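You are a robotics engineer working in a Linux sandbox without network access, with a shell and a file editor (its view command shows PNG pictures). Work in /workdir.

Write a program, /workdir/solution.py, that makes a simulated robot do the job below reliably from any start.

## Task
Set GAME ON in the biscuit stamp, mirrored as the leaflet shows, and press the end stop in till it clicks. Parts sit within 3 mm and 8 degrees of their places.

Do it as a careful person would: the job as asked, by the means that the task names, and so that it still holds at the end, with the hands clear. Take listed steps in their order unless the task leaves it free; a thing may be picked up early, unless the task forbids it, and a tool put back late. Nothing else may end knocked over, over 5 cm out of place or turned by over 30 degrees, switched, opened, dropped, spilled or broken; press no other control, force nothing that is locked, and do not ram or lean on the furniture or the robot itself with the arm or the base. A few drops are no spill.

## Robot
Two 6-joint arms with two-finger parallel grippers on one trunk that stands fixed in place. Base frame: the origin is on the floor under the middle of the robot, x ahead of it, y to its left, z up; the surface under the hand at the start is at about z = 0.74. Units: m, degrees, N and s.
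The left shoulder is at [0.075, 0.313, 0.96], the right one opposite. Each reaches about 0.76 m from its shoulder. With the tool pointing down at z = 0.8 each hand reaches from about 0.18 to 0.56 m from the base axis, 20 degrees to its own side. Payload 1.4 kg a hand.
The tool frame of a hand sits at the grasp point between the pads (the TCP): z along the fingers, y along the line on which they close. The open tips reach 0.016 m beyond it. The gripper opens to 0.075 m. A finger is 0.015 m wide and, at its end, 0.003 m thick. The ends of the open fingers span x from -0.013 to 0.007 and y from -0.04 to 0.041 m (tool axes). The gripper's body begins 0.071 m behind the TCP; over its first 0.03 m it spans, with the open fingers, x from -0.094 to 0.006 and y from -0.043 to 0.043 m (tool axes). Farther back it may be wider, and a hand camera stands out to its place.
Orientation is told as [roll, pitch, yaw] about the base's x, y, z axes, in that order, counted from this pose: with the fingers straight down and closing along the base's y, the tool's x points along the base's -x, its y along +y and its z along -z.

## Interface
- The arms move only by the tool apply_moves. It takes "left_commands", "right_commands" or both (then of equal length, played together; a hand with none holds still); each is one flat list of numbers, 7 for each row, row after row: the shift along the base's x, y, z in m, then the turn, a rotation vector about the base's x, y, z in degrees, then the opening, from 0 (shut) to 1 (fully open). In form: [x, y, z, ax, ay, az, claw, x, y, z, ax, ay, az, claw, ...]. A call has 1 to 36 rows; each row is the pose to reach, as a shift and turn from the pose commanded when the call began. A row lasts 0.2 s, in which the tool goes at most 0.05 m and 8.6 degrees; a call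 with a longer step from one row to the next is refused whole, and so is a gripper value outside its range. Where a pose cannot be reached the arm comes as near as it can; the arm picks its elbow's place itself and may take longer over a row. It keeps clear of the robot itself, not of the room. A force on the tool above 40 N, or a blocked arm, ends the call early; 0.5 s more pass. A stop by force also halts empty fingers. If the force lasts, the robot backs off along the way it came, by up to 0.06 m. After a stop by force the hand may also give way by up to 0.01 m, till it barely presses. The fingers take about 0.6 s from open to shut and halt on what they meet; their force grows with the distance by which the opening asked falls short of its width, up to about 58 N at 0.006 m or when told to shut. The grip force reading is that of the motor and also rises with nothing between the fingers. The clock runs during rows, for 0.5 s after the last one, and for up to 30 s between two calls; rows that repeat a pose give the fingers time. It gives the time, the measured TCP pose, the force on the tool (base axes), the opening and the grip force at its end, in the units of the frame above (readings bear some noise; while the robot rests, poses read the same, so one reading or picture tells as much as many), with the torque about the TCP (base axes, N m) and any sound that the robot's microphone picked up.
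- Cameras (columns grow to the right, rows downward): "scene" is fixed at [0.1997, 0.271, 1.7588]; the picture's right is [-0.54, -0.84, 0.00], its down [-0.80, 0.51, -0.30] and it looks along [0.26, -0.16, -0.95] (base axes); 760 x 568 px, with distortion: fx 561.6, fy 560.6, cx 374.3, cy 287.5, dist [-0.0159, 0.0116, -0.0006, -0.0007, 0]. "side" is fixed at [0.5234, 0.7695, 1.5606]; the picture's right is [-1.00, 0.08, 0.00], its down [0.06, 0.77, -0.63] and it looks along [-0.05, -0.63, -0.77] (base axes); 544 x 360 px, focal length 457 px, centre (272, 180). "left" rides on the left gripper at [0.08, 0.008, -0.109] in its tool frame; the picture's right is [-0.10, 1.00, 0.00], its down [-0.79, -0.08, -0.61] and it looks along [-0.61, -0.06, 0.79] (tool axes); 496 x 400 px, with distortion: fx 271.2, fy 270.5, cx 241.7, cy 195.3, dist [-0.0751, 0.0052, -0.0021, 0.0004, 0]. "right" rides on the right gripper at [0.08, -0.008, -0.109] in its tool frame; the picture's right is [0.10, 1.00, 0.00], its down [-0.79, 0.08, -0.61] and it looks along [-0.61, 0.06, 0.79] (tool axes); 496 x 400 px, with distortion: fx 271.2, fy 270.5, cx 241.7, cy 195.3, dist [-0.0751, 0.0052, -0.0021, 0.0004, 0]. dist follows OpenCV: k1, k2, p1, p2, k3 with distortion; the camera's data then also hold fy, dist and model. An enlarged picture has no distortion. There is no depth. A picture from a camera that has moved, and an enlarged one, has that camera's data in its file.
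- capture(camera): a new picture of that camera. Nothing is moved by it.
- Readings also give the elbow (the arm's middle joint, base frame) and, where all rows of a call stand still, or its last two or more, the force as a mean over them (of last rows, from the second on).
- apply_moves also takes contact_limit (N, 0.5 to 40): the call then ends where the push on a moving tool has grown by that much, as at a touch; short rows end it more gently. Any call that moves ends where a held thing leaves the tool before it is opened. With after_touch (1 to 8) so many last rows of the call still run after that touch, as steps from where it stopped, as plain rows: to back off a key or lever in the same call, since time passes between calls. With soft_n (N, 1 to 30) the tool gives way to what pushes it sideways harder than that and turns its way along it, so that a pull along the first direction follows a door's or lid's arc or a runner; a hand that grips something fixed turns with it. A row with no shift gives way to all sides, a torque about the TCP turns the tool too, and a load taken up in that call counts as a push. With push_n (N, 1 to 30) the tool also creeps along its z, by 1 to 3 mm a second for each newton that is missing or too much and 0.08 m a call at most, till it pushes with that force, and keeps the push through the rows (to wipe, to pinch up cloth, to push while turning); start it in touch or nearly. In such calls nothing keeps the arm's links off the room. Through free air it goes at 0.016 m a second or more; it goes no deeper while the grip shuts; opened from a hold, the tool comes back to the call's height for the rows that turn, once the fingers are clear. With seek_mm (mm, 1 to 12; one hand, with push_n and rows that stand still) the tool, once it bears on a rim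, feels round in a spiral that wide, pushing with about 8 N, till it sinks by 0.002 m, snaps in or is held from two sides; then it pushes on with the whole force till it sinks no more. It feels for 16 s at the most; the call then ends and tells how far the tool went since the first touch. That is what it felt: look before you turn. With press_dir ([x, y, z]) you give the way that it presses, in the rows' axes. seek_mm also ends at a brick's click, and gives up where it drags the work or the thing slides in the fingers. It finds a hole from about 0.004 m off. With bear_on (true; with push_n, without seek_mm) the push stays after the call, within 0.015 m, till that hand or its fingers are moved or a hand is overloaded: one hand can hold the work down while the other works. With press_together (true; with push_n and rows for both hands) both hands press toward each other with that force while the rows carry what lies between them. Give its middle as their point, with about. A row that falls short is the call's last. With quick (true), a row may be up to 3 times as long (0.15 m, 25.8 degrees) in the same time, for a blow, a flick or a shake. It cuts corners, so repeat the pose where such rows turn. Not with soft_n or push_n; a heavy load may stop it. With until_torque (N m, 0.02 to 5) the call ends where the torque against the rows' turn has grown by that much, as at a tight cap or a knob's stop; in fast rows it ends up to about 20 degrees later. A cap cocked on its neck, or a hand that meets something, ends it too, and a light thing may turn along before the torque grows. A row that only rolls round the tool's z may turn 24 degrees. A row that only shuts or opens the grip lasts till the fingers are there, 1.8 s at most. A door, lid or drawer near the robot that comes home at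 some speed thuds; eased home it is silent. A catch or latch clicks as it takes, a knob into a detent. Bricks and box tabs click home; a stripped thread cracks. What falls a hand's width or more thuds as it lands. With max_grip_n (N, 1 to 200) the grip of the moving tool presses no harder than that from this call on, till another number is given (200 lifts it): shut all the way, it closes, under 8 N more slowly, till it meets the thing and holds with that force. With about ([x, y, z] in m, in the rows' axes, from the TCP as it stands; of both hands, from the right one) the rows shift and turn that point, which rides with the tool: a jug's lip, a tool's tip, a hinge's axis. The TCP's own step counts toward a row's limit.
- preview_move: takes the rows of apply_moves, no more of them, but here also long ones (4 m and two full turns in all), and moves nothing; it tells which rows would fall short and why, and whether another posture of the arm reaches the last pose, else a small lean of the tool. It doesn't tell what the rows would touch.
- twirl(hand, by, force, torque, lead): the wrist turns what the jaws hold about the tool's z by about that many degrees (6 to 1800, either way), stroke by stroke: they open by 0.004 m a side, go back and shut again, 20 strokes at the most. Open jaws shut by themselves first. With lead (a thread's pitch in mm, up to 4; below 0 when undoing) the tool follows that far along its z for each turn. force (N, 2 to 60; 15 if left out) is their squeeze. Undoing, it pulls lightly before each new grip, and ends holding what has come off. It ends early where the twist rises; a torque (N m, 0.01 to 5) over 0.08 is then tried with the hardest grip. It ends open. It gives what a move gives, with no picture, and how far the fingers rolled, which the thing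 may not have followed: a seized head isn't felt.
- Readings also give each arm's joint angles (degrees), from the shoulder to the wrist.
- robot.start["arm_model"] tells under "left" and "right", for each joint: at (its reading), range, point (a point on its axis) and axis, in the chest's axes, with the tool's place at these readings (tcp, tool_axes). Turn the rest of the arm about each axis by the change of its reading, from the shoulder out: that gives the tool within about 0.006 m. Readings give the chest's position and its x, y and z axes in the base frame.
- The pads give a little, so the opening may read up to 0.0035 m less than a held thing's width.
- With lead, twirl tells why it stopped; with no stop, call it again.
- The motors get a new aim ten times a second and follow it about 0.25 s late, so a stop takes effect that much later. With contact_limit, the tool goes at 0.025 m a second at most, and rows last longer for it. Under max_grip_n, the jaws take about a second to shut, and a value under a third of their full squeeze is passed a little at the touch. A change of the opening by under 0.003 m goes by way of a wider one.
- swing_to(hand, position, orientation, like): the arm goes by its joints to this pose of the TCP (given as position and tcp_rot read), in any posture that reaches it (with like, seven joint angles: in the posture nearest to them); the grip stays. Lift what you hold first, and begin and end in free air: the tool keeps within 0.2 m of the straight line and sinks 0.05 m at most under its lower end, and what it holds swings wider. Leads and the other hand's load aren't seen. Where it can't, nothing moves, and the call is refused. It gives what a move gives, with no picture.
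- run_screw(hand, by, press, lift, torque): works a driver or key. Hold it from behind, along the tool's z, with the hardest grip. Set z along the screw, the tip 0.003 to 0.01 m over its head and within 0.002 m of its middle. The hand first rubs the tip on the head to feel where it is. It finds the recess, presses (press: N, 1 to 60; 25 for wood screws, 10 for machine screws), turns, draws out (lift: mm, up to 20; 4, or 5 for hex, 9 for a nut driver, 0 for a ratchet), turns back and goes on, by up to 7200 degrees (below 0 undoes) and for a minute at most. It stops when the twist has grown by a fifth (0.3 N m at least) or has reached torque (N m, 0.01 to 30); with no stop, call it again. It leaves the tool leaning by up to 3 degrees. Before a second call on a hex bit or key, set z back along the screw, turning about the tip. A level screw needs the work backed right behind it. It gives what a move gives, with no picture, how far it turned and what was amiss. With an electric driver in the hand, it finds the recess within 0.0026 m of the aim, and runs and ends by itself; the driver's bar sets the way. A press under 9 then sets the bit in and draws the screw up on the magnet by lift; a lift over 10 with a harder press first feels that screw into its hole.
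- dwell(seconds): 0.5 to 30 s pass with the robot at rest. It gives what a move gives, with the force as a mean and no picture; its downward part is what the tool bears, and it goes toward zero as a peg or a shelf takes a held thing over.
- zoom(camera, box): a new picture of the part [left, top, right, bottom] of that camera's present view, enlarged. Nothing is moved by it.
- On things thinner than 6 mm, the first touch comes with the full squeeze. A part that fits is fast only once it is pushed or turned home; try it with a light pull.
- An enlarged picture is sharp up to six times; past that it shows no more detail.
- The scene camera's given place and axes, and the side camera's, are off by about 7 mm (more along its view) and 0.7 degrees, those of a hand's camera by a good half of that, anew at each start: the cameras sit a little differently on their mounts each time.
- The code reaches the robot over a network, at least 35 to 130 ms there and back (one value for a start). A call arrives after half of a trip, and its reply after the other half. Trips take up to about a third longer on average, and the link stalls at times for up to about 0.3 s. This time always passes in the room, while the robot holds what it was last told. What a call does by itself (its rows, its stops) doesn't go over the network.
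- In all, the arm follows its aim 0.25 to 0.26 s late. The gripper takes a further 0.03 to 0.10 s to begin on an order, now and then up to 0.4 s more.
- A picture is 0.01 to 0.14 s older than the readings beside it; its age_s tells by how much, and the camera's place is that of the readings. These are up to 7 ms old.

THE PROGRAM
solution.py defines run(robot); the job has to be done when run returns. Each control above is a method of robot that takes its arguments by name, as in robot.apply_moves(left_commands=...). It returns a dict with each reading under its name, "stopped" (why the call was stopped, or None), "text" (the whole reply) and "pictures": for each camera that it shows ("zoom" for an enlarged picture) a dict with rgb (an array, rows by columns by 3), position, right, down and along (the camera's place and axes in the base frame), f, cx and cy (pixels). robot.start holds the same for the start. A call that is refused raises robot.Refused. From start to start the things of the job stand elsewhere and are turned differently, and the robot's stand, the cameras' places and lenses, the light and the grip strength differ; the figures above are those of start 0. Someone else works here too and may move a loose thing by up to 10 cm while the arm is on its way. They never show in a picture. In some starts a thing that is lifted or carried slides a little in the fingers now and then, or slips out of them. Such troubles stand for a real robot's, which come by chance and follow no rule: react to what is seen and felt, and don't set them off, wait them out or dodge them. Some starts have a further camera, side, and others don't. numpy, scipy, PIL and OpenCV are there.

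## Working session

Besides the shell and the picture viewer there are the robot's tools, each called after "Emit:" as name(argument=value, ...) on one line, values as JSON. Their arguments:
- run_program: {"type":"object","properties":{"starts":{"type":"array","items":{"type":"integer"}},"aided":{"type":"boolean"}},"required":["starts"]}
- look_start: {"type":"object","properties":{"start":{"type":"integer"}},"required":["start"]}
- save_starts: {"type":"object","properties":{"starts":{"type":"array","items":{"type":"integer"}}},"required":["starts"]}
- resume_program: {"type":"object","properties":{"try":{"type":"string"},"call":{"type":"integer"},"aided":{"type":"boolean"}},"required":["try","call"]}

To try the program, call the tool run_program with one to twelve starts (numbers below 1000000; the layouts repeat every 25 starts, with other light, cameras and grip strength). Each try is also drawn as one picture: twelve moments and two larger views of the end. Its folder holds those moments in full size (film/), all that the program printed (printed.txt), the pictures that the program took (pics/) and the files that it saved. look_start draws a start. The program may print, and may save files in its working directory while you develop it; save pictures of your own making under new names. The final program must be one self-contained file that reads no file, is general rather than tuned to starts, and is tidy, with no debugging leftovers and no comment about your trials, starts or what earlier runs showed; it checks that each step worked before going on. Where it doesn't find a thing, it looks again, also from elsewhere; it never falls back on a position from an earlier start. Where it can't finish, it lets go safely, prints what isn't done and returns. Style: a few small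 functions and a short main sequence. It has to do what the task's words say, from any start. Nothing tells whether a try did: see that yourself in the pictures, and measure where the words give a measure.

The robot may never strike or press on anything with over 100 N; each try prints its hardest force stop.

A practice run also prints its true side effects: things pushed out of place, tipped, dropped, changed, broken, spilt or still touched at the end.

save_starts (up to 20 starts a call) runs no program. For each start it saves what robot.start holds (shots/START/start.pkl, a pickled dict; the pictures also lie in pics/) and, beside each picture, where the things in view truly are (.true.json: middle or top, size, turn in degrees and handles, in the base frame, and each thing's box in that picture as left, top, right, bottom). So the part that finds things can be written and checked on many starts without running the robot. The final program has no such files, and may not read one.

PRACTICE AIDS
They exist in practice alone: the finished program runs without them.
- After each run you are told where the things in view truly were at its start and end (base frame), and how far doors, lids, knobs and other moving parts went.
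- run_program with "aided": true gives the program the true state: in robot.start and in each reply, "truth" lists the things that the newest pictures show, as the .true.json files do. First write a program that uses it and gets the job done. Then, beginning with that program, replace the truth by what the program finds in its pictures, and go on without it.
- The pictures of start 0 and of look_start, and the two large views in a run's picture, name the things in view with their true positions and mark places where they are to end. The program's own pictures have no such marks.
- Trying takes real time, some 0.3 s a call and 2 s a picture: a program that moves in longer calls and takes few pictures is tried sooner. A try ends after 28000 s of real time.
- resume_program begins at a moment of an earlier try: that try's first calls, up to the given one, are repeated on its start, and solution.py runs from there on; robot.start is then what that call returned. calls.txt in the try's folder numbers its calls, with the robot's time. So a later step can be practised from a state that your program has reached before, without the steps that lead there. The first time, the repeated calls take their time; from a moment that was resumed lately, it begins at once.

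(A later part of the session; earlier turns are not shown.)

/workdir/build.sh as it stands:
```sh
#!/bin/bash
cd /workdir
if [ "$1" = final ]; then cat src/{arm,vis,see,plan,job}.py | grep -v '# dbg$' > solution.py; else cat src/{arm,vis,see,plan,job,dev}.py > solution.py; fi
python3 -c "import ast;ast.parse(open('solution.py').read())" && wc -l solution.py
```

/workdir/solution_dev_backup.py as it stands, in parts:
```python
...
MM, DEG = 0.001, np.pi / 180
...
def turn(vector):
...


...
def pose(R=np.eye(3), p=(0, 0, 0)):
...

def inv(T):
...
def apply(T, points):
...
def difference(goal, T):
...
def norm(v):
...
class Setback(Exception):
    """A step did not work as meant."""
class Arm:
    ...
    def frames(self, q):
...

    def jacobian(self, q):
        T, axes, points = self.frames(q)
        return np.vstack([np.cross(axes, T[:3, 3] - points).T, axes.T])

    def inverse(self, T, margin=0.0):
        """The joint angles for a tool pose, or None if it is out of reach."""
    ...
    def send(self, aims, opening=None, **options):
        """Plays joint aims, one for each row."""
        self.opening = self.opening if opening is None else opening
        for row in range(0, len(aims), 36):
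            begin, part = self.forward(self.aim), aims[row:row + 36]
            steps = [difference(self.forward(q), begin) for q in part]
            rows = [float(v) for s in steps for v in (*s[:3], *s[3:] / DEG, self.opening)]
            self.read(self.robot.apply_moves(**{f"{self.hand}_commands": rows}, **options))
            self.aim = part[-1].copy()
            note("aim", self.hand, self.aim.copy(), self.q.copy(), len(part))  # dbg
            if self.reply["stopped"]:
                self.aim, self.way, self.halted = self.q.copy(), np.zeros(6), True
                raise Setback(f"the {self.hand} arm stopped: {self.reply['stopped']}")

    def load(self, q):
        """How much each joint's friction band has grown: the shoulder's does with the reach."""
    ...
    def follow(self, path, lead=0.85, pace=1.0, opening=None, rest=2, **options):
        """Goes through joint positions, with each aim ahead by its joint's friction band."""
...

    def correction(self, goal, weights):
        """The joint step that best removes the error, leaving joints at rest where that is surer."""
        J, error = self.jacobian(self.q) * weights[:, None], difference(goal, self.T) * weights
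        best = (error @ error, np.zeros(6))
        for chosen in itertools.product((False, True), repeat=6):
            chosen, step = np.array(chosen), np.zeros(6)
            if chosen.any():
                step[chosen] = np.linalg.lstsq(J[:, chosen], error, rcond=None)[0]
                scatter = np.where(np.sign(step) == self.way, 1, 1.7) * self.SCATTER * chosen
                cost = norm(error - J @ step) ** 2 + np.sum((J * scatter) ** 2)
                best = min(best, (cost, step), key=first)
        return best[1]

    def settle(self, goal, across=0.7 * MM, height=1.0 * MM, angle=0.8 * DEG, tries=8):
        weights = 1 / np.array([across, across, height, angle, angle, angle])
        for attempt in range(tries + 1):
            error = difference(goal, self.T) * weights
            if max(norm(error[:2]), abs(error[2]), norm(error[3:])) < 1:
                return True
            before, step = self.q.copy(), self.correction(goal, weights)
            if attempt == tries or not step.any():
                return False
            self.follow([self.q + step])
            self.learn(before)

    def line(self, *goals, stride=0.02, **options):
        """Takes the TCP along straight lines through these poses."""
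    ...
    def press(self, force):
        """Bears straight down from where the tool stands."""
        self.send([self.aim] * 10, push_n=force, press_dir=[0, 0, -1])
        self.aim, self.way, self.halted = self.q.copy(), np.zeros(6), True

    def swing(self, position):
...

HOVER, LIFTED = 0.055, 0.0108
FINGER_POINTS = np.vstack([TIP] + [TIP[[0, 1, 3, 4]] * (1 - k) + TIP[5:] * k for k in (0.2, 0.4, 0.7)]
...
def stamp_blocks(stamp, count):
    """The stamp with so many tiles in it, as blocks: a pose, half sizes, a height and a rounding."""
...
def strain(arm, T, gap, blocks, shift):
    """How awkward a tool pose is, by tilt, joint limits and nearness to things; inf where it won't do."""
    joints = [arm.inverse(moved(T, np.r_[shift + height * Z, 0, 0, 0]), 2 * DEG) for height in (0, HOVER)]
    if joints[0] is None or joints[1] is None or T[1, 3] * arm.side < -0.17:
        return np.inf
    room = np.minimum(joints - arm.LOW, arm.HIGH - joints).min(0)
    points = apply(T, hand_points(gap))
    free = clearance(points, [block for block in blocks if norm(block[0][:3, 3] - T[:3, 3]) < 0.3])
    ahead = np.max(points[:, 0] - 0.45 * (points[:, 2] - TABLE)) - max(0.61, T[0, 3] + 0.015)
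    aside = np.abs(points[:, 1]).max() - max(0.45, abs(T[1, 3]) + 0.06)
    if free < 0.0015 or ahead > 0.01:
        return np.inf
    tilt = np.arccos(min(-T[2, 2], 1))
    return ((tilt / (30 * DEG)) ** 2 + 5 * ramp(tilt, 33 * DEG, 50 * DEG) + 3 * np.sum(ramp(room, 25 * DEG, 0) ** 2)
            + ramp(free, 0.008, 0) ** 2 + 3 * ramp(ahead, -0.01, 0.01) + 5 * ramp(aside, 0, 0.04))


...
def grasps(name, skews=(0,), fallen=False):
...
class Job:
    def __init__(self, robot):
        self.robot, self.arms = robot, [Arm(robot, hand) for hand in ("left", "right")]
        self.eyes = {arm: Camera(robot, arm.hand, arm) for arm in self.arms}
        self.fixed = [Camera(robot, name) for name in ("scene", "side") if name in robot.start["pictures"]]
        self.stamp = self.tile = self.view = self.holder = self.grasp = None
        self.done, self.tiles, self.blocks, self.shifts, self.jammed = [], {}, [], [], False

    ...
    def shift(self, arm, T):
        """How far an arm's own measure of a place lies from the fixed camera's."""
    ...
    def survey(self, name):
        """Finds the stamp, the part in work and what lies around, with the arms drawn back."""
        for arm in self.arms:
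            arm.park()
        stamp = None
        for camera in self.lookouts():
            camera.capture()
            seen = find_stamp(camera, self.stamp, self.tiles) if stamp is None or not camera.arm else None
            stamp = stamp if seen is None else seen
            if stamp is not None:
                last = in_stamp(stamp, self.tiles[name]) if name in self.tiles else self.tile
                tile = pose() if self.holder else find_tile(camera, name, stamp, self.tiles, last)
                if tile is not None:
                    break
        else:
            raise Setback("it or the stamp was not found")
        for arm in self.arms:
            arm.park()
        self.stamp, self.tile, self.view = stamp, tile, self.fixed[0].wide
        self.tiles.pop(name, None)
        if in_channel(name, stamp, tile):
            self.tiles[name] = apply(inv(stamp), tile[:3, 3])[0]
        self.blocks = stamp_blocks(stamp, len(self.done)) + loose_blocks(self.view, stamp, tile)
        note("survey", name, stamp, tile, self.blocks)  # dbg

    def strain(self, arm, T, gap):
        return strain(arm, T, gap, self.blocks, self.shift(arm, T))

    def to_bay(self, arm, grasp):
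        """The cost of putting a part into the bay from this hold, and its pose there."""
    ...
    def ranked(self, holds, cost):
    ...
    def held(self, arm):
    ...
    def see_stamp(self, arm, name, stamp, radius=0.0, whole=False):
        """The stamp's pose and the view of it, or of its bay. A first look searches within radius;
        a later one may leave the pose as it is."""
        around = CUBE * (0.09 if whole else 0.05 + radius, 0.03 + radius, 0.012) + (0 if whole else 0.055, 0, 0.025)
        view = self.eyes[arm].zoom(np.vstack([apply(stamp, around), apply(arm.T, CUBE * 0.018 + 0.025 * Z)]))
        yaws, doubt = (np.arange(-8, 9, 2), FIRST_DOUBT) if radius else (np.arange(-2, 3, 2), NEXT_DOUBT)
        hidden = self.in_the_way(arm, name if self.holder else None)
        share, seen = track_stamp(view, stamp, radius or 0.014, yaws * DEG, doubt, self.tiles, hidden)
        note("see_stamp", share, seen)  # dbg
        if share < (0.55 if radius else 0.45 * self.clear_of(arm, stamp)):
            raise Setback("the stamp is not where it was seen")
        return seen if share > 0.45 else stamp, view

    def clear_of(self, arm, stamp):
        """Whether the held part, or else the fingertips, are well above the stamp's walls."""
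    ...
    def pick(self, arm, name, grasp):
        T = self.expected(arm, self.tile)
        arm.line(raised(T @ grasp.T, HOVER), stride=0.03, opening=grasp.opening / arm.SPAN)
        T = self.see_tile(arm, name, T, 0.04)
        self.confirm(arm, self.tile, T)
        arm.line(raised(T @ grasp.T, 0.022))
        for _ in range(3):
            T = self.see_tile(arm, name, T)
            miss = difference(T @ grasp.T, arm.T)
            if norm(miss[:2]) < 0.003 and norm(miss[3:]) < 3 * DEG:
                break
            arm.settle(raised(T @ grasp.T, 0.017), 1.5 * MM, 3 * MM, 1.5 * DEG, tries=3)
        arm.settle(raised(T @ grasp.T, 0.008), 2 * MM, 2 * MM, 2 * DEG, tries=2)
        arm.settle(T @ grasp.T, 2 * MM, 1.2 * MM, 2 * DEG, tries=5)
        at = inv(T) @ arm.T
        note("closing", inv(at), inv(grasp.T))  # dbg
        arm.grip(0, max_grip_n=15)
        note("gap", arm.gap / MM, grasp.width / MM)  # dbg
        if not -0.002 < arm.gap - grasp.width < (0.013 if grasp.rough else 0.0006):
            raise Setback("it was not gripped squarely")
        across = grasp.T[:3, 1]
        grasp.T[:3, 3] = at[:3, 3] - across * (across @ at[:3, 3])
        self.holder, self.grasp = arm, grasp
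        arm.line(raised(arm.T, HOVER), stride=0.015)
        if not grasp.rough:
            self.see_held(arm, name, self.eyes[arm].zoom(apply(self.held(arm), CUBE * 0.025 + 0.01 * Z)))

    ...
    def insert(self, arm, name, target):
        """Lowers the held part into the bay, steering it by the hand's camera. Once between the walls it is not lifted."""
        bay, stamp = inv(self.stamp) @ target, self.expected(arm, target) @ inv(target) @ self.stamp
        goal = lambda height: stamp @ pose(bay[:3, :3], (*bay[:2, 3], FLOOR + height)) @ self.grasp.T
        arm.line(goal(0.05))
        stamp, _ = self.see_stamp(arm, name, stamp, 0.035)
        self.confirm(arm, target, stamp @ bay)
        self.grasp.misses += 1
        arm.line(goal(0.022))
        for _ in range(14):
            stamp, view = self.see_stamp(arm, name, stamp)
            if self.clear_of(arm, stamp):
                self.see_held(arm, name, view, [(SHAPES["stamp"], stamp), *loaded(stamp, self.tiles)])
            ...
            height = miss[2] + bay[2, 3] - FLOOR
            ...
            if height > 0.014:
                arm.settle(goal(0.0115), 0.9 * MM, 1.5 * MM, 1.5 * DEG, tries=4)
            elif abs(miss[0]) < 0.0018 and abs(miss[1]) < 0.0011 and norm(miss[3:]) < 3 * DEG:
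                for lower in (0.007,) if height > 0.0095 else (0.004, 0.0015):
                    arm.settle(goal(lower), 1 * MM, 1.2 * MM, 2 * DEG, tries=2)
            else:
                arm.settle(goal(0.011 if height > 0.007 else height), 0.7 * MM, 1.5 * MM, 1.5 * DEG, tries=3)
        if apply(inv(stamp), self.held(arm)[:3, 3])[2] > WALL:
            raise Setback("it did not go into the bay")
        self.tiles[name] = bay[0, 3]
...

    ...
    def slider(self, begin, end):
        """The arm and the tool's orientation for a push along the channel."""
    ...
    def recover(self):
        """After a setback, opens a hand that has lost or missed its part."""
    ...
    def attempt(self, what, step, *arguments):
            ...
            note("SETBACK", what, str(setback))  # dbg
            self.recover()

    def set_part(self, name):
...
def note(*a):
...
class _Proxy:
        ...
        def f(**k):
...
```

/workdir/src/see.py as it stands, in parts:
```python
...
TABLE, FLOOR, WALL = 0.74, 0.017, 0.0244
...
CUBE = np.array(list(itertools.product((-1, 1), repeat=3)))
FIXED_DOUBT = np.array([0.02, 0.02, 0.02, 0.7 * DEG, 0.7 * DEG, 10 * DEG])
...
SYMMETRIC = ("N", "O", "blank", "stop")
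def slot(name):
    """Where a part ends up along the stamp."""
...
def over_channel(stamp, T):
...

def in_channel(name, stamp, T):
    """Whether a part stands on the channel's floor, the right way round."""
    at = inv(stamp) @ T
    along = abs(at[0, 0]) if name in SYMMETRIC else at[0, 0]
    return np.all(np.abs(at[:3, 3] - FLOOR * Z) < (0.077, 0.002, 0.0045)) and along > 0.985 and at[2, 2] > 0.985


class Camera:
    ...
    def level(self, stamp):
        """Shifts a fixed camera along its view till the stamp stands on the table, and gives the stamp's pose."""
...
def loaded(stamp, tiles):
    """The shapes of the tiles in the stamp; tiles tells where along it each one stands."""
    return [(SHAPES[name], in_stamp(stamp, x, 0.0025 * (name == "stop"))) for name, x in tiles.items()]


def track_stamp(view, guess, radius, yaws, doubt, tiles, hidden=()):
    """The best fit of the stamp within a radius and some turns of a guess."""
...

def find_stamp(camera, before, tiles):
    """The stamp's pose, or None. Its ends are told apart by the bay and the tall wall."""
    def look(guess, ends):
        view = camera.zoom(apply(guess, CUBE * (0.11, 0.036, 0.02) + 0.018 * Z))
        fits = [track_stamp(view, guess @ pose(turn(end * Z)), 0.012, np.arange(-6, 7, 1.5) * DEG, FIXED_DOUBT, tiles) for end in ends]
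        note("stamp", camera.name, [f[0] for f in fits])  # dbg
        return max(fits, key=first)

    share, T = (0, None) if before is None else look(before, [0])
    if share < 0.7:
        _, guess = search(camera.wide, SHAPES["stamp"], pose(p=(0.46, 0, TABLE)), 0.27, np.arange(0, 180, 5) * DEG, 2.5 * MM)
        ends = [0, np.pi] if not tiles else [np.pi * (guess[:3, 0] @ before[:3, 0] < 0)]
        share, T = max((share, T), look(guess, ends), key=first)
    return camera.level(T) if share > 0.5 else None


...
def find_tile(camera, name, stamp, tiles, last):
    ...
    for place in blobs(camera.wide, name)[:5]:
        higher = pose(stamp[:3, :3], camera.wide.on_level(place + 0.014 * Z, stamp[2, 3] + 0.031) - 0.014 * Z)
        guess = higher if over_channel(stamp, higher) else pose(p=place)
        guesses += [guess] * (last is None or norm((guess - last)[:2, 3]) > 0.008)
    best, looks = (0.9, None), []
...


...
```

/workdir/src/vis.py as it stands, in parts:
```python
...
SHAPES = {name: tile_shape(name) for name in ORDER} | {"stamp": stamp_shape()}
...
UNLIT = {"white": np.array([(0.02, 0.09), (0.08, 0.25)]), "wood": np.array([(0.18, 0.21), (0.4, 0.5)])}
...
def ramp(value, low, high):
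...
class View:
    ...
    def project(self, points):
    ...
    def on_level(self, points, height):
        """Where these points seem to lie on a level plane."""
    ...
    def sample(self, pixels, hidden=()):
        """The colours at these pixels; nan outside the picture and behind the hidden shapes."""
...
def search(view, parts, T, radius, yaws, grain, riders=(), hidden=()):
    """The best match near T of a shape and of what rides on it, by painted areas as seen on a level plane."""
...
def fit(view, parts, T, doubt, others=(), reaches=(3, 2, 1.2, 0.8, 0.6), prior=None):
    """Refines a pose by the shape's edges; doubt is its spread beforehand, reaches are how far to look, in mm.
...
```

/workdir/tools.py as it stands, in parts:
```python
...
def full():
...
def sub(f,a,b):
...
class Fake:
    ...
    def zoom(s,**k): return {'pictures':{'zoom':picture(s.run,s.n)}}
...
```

```bash
cd /workdir; export OMP_NUM_THREADS=1; python3 - <<'E'
from tools import *
# arm: shortfall, steering point
sub('arm','''            if self.reply["stopped"]:
                self.aim, self.way, self.halted = self.q.copy(), np.zeros(6), True
                raise Setback(f"the {self.hand} arm stopped: {self.reply['stopped']}")
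''','''            if self.reply["stopped"] or "out of reach" in self.reply["text"]:
                self.halt()
                raise Setback(f"the {self.hand} arm stopped: {self.reply['stopped'] or 'a pose is out of reach'}")

    def halt(self):
        """Notes that the robot's aim is no longer the one that was sent."""
        self.aim, self.way, self.halted = self.q.copy(), np.zeros(6), True
''')
sub('arm','''press_dir=[0, 0, -1])
        self.aim, self.way, self.halted = self.q.copy(), np.zeros(6), True
''','''press_dir=[0, 0, -1])
        self.halt()
''')
sub('arm','''    def jacobian(self, q):
        T, axes, points = self.frames(q)
        return np.vstack([np.cross(axes, T[:3, 3] - points).T, axes.T])

''','')
sub('arm','''    def correction(self, goal, weights):
        """The joint step that best removes the error, leaving joints at rest where that is surer."""
        J, error = self.jacobian(self.q) * weights[:, None], difference(goal, self.T) * weights
''','''    def correction(self, error, weights, point):
        """The joint step that best removes a weighted error at a point, leaving joints at rest where that is surer."""
        _, axes, joints = self.frames(self.q)
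        J = np.vstack([np.cross(axes, point - joints).T, axes.T]) * weights[:, None]
''')
sub('arm','''    def settle(self, goal, across=0.7 * MM, height=1.0 * MM, angle=0.8 * DEG, tries=8):
        weights = 1 / np.array([across, across, height, angle, angle, angle])
        for attempt in range(tries + 1):
            error = difference(goal, self.T) * weights
            if max(norm(error[:2]), abs(error[2]), norm(error[3:])) < 1:
                return True
            before, step = self.q.copy(), self.correction(goal, weights)
            if attempt == tries or not step.any():
                return False
            self.follow([self.q + step])
''','''    def settle(self, goal, across, height, angle, tries, about=np.eye(4)):
        """Works the tool toward a pose, till a point that rides with it is within these bounds."""
        weights = 1 / np.array([across, across, height, angle, angle, angle])
        for _ in range(tries):
            error = difference(goal @ about, self.T @ about) * weights
            before, step = self.q.copy(), self.correction(error, weights, (self.T @ about)[:3, 3])
            if max(norm(error[:2]), abs(error[2]), norm(error[3:])) < 1 or not step.any():
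                return
            self.follow([self.q + step])
''')
# see: ends, levelled prior, channel logic
sub('see','''0.0025 * (name == "stop")''','''0.004 * (name == "stop")''')
sub('see','''def find_stamp(camera, before, tiles):
    """The stamp's pose, or None. Its ends are told apart by the bay and the tall wall."""
    def look(guess, ends):
        view = camera.zoom(apply(guess, CUBE * (0.11, 0.036, 0.02) + 0.018 * Z))
        fits = [track_stamp(view, guess @ pose(turn(end * Z)), 0.012, np.arange(-6, 7, 1.5) * DEG, FIXED_DOUBT, tiles) for end in ends]
        note("stamp", camera.name, [f[0] for f in fits])  # dbg
        return max(fits, key=first)

    share, T = (0, None) if before is None else look(before, [0])
    if share < 0.7:
        _, guess = search(camera.wide, SHAPES["stamp"], pose(p=(0.46, 0, TABLE)), 0.27, np.arange(0, 180, 5) * DEG, 2.5 * MM)
        ends = [0, np.pi] if not tiles else [np.pi * (guess[:3, 0] @ before[:3, 0] < 0)]
        share, T = max((share, T), look(guess, ends), key=first)
    return camera.level(T) if share > 0.5 else None
''','''def bay_ahead(view, stamp):
    """How much more the lips over an empty channel break off toward x than at the other end."""
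    xs = np.arange(-76, 77, 2) * MM
    lips = np.array([[(x, y, WALL) for x in xs] for y in (-0.0135, 0.0135)])
    shade = np.nan_to_num(view.sample(view.project(apply(stamp, lips))).mean(-1))
    change = np.minimum(np.abs(shade / (np.median(shade, axis=1)[:, None] + 1e-6) - 1), 1)
    return change[:, xs > 0.06].mean() - change[:, xs < -0.06].mean()


def find_stamp(camera, before, tiles):
    """The stamp's pose, or None. Its ends are told apart by the bay, and later by how it lay before."""
    def look(guess, ends):
        view = camera.zoom(apply(guess, CUBE * (0.11, 0.036, 0.02) + 0.018 * Z))
        yaw = np.arctan2(guess[1, 0], guess[0, 0])
        fits = [track_stamp(view, pose(turn((yaw + end) * Z), guess[:3, 3]), 0.012, np.arange(-6, 7, 1.5) * DEG, FIXED_DOUBT, tiles)
                for end in ends]
        note("stamp", camera.name, [f[0] for f in fits], [bay_ahead(view, f[1]) for f in fits])  # dbg
        return max([fit for fit in fits if before is not None or bay_ahead(view, fit[1]) > 0.1], key=first, default=(0, None))

    share, T = (0, None) if before is None else look(before, [0])
    if share < 0.7:
        _, guess = search(camera.wide, SHAPES["stamp"], pose(p=(0.46, 0, TABLE)), 0.27, np.arange(0, 180, 5) * DEG, 2.5 * MM)
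        ends = [0, np.pi] if before is None else [np.pi * (guess[:3, 0] @ before[:3, 0] < 0)]
        share, T = max((share, T), look(guess, ends), key=first)
    return camera.level(T) if share > 0.5 else None
''')
sub('see','''def in_channel(name, stamp, T):
    """Whether a part stands on the channel's floor, the right way round."""
    at = inv(stamp) @ T
    along = abs(at[0, 0]) if name in SYMMETRIC else at[0, 0]
    return np.all(np.abs(at[:3, 3] - FLOOR * Z) < (0.077, 0.002, 0.0045)) and along > 0.985 and at[2, 2] > 0.985
''','''def at_lips(stamp, T):
    """Whether a part is at the stretch of the channel that can be entered only through the bay."""
    return over_channel(stamp, T) and apply(inv(stamp), T[:3, 3])[0] < 0.064


def in_bay(name, stamp, T):
    """Whether a part stands on the bay's floor, the right way round."""
    at = inv(stamp) @ T
    along = abs(at[0, 0]) if name in SYMMETRIC else at[0, 0]
    return np.all(np.abs(at[:3, 3] - (0.071, 0, FLOOR)) < (0.007, 0.0035, 0.0045)) and min(along, at[2, 2]) > 0.985
''')
sub('see','''        higher = pose(stamp[:3, :3], camera.wide.on_level(place + 0.014 * Z, stamp[2, 3] + 0.031) - 0.014 * Z)
        guess = higher if over_channel(stamp, higher) else pose(p=place)
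''','''        inside, on_top = (pose(stamp[:3, :3], camera.wide.on_level(place + 0.014 * Z, stamp[2, 3] + 0.014 + height) - 0.014 * Z)
                          for height in (FLOOR, WALL))
        guess = pose(p=place) if not over_channel(stamp, inside) else on_top if at_lips(stamp, inside) and name not in tiles else inside
''')
# plan: trunk
sub('plan','''    if free < 0.0015 or ahead > 0.01:
        return np.inf''','''    behind = TRUNK - points[:, 0].min() - shift[0]
    if free < 0.0015 or ahead > 0.01 or behind > 0:
        return np.inf''')
sub('plan','''+ 5 * ramp(aside, 0, 0.04))''','''+ 5 * ramp(aside, 0, 0.04)
            + 3 * ramp(behind, -0.025, 0))''')
sub('plan','HOVER, LIFTED = 0.055, 0.0108','HOVER, LIFTED, TRUNK = 0.055, 0.0108, 0.172')
# job
sub('job','''        self.tiles.pop(name, None)
        if in_channel(name, stamp, tile):
''','''        put_in = self.tiles.pop(name, None) is not None
        if in_bay(name, stamp, tile) or put_in and at_lips(stamp, tile):
''')
sub('job','''self.done, self.tiles, self.blocks, self.shifts, self.jammed = [], {}, [], [], False''','''self.done, self.tiles, self.blocks, self.shifts, self.mishaps, self.jammed = [], {}, [], [], [], False''')
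sub('job','''        return strain(arm, T, gap, self.blocks, self.shift(arm, T))
''','''        """How awkward a tool pose is; one that is like the pose at a setback counts as worse."""
        steps = [difference(at, T) for who, at in self.mishaps if who is arm]
        alike = sum(norm(step[:3]) < 0.09 and norm(step[3:]) < 20 * DEG for step in steps)
        return strain(arm, T, gap, self.blocks, self.shift(arm, T)) + alike
''')
sub('job','''            self.recover()
''','''            self.mishaps += [(arm, arm.T) for arm in self.arms if arm.T[2, 3] < 0.87]
            self.recover()
''')
sub('job','''share < (0.55 if radius else 0.45 * self.clear_of(arm, stamp)):''','''share < 0.45 and self.clear_of(arm, stamp):''')
sub('job','''        note("closing", inv(at), inv(grasp.T))  # dbg
''','''        note("closing", inv(at), inv(grasp.T))  # dbg
        if norm(at[:3, 3] - grasp.T[:3, 3]) > 0.007:
            raise Setback("the fingers did not get round it")
''')
sub('job','''        arm.line(goal(0.022))
        for _ in range(14):''','''        arm.line(goal(0.022))
        steer = lambda height, *bounds: arm.settle(goal(height), *bounds, about=inv(self.grasp.T))
        for ease in np.linspace(1, 1.6, 12):''')
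sub('job','''                arm.settle(goal(0.0115), 0.9 * MM, 1.5 * MM, 1.5 * DEG, tries=4)
            elif abs(miss[0]) < 0.0018 and abs(miss[1]) < 0.0011 and norm(miss[3:]) < 3 * DEG:
                for lower in (0.007,) if height > 0.0095 else (0.004, 0.0015):
                    arm.settle(goal(lower), 1 * MM, 1.2 * MM, 2 * DEG, tries=2)
            else:
                arm.settle(goal(0.011 if height > 0.007 else height), 0.7 * MM, 1.5 * MM, 1.5 * DEG, tries=3)
        if apply(inv(stamp), self.held(arm)[:3, 3])[2] > WALL:
''','''                steer(0.0115, 0.9 * MM, 1.5 * MM, 1.5 * DEG, 4)
            elif max(abs(miss[0]) / 0.0018, abs(miss[1]) / 0.0011, norm(miss[3:]) / (3 * DEG)) < ease:
                for lower in (0.007,) if height > 0.0095 else (0.004, 0.0015):
                    steer(lower, 1 * MM, 1.2 * MM, 2 * DEG, 2)
            else:
                steer(0.011 if height > 0.007 else height, 0.7 * MM, 1.5 * MM, 1.5 * DEG, 3)
        if apply(inv(stamp), self.held(arm)[:3, 3])[2] > WALL - 0.0012:
''')
E
grep -n "settle(" src/*.py | cut -c1-150; cat t4.py
```

```text
src/arm.py:185:    def settle(self, goal, across, height, angle, tries, about=np.eye(4)):
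src/job.py:187:            arm.settle(raised(T @ grasp.T, 0.017), 1.5 * MM, 3 * MM, 1.5 * DEG, tries=3)
src/job.py:188:        arm.settle(raised(T @ grasp.T, 0.008), 2 * MM, 2 * MM, 2 * DEG, tries=2)
src/job.py:189:        arm.settle(T @ grasp.T, 2 * MM, 1.2 * MM, 2 * DEG, tries=5)
src/job.py:227:        steer = lambda height, *bounds: arm.settle(goal(height), *bounds, about=inv(self.grasp.T))
src/job.py:286:            arm.settle(goal(begin + 0.022, height), 3 * MM, 2 * MM, 2 * DEG, tries=2)
src/job.py:291:        arm.settle(goal(x), 4 * MM, 2.5 * MM, 3 * DEG, tries=2)
src/job.py:305:            arm.settle(goal(end - 0.001), 0.6 * MM, 2 * MM, 3 * DEG, tries=1)
src/job.py:322:            arm.settle(raised(press_pose(R, stamp, x), height), 1.5 * MM, 1.5 * MM, 2 * DEG, tries=3)
from tools import *
import time,json,glob,sys
g=lib('arm','vis','see','plan','job'); g['note']=lambda *a:None; globals().update(g)
class R: pass
for s in range(12):
    r=R(); r.start=pickle.load(open(f'shots/{s}/start.pkl','rb')); job=Job(r)
    th={}
    for f in glob.glob(f'shots/{s}/pics/*.true.json'):
        for t in json.load(open(f))['things']: th[NAMES.get(t['name'],t['name'])]=pose(turn(t['yaw']*DEG*Z),[*t['centre'][:2],t['foot_top_z'][0]])
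    job.stamp=th['stamp']; job.view=job.fixed[0].wide; out=[]; t0=time.time()
    for k,n in enumerate(ORDER):
        if n not in th: continue
        job.tile=th[n]; job.blocks=stamp_blocks(job.stamp,k)+[(T,(0,0),.025,.017) for m,T in th.items() if m in ORDER[k+1:] or 'letter' in m]
        rec=[]; g['note']=lambda *a:rec.append(a)
        try:
            arm,gr,T=job.plan(n); out.append(f"{n}:{arm.hand[0]}{'x' if gr.endwise else 'y'}{np.arccos(-gr.T[2,2])/DEG:.0f}{'' if over_channel(job.stamp,T) else '*'}({rec[-1][2]:.1f})")
        except Setback as e: out.append(n+':FAIL')
    print(s,' '.join(out),round(time.time()-t0))
```

```bash
cd /workdir; export OMP_NUM_THREADS=1; cat > t5.py <<'E'
from tools import *
g=full(); globals().update(g); rec=[]; g['note']=lambda *a:rec.append(a)
class R: pass
r=R(); r.start=pickle.load(open('shots/0/start.pkl','rb')); job=Job(r)
for x,y in((0.34,0),(0.36,0),(0.36,0.11),(0.46,0),(0.56,0),(0.58,0.11)):
    out=[]
    for yaw in range(0,360,30):
        job.stamp=pose(turn(yaw*DEG*Z),(x,y,TABLE)); c=[]
        for k,n in((6,'G'),(7,'stop')):
            job.blocks=stamp_blocks(job.stamp,k); e=job.ranked(grasps(n),lambda *w:job.to_bay(*w)[0]); c.append(e[0][0] if e else 99)
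        job.blocks=stamp_blocks(job.stamp,0)
        try: job.slider(0.092,slot('N')); c.append(rec[-1][1])
        except Setback: c.append(99)
        out.append('/'.join('%.0f'%v for v in c))
    print(x,y,' '.join('%9s'%o for o in out),flush=True)
E
python3 t4.py > o1.txt & python3 t5.py > o2.txt; wait; cat o1.txt o2.txt
```

```text
0 N:lx30(2.3) O:lx30(2.3) blank:ly35*(9.1) E:lx30(2.3) M:ly20*(5.1) A:lx30(2.3) G:lx5*(4.4) stop:ry35(4.6) 5
1 N:ry10(0.3) O:ly0(0.0) blank:lx30(3.5) E:ry20(2.7) M:ly0(0.0) A:ry10(0.4) G:ly10(0.2) stop:rx35*(5.5) 3
2 N:ly20(1.2) O:lx30(2.4) blank:ly20(0.9) E:lx15*(2.8) M:ly25*(4.9) A:lx20(1.4) G:ly15(0.5) stop:ry0*(2.5) 5
3 N:rx35(6.2) O:lx0*(2.4) blank:ry25(1.4) E:ry30(2.1) M:rx10(0.6) A:ry0*(2.4) G:ly0*(2.4) stop:ry10(0.6) 4
4 N:rx15(0.8) O:ry5(0.1) blank:ly0*(2.1) E:rx30(2.3) M:ry25(2.0) A:rx5(0.4) G:ly0*(2.1) stop:ry10(0.4) 4
5 N:ry25(1.7) O:ly15(0.7) blank:lx15(1.5) E:lx45*(15.8) M:ly35(4.2) A:rx10(0.5) G:ly15(0.5) stop:ry25(1.7) 3
6 N:ly30(2.5) O:ly15(0.8) blank:ly15(0.5) E:rx0*(2.1) M:ly15(0.5) A:ry30(2.0) G:ry20(1.0) stop:ry10(0.5) 3
7 N:ly20(1.3) O:ly20(1.3) blank:lx30(3.3) E:ry15*(3.0) M:ly20(2.4) A:rx0*(2.6) G:ly20(1.3) stop:ry20(1.2) 4
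8 N:ly5(0.2) O:ly15(3.7) blank:ly25(1.4) E:rx15(0.8) M:ly5(3.0) A:ry30(3.8) G:ly15*(3.6) stop:ly15(0.5) 3
9 N:rx25(2.2) O:lx30(2.7) blank:ly30(2.0) E:lx30(2.3) M:lx30(2.7) A:ry30(2.8) G:lx15(0.9) stop:ly20(0.9) 2
10 N:ry0(0.0) O:ly30*(3.3) blank:lx15(2.3) E:rx0(0.5) M:lx20*(2.9) A:rx5(0.4) G:lx0(0.3) stop:ry0(0.5) 4
11 N:rx25(2.6) O:ly10(0.4) blank:ly10(0.2) E:ry0(0.0) M:ry0(0.0) A:rx30*(3.9) G:ly0*(2.0) stop:ry10(0.6) 4
0.34 0     0/0/2     0/0/1     0/0/0     0/0/1     0/0/1     0/1/3    1/1/99     0/1/3     0/0/1     0/0/1     0/0/0     0/0/1
0.36 0     0/0/1     0/0/1     0/0/0     0/0/1     0/0/1     0/1/1     0/1/4     0/1/1     0/0/1     0/0/1     0/0/0     0/0/1
0.36 0.11     0/0/1     0/0/0     0/0/0     0/0/0     0/0/0     0/1/1     0/1/3     0/1/1     0/0/0     0/0/0     0/0/1     0/0/1
0.46 0     1/1/4     1/1/1     1/1/1     0/0/1     0/0/1     0/0/1     0/0/1     0/0/1     0/0/1     0/0/1     1/1/1     1/1/1
0.56 0    7/7/16     6/6/7     2/7/2     1/3/2     0/1/2     0/0/2     0/1/3     0/0/2     0/1/2     1/3/2     2/7/2     6/6/7
0.58 0.11    4/4/12     5/5/6    1/99/2     1/8/1     0/0/2     0/0/2     0/0/2     0/1/2     1/2/1    2/11/3     4/4/8    4/4/11
```

```bash
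cd /workdir; export OMP_NUM_THREADS=1; python3 - <<'E'
from tools import *
sub('plan','0.0108, 0.172','0.0108, 0.162')
sub('plan','3 * ramp(behind, -0.025, 0)','5 * ramp(behind, -0.035, 0)')
E
./build.sh; rm -rf src_old; cp -r src src_old
```

```text
1329 solution.py
```

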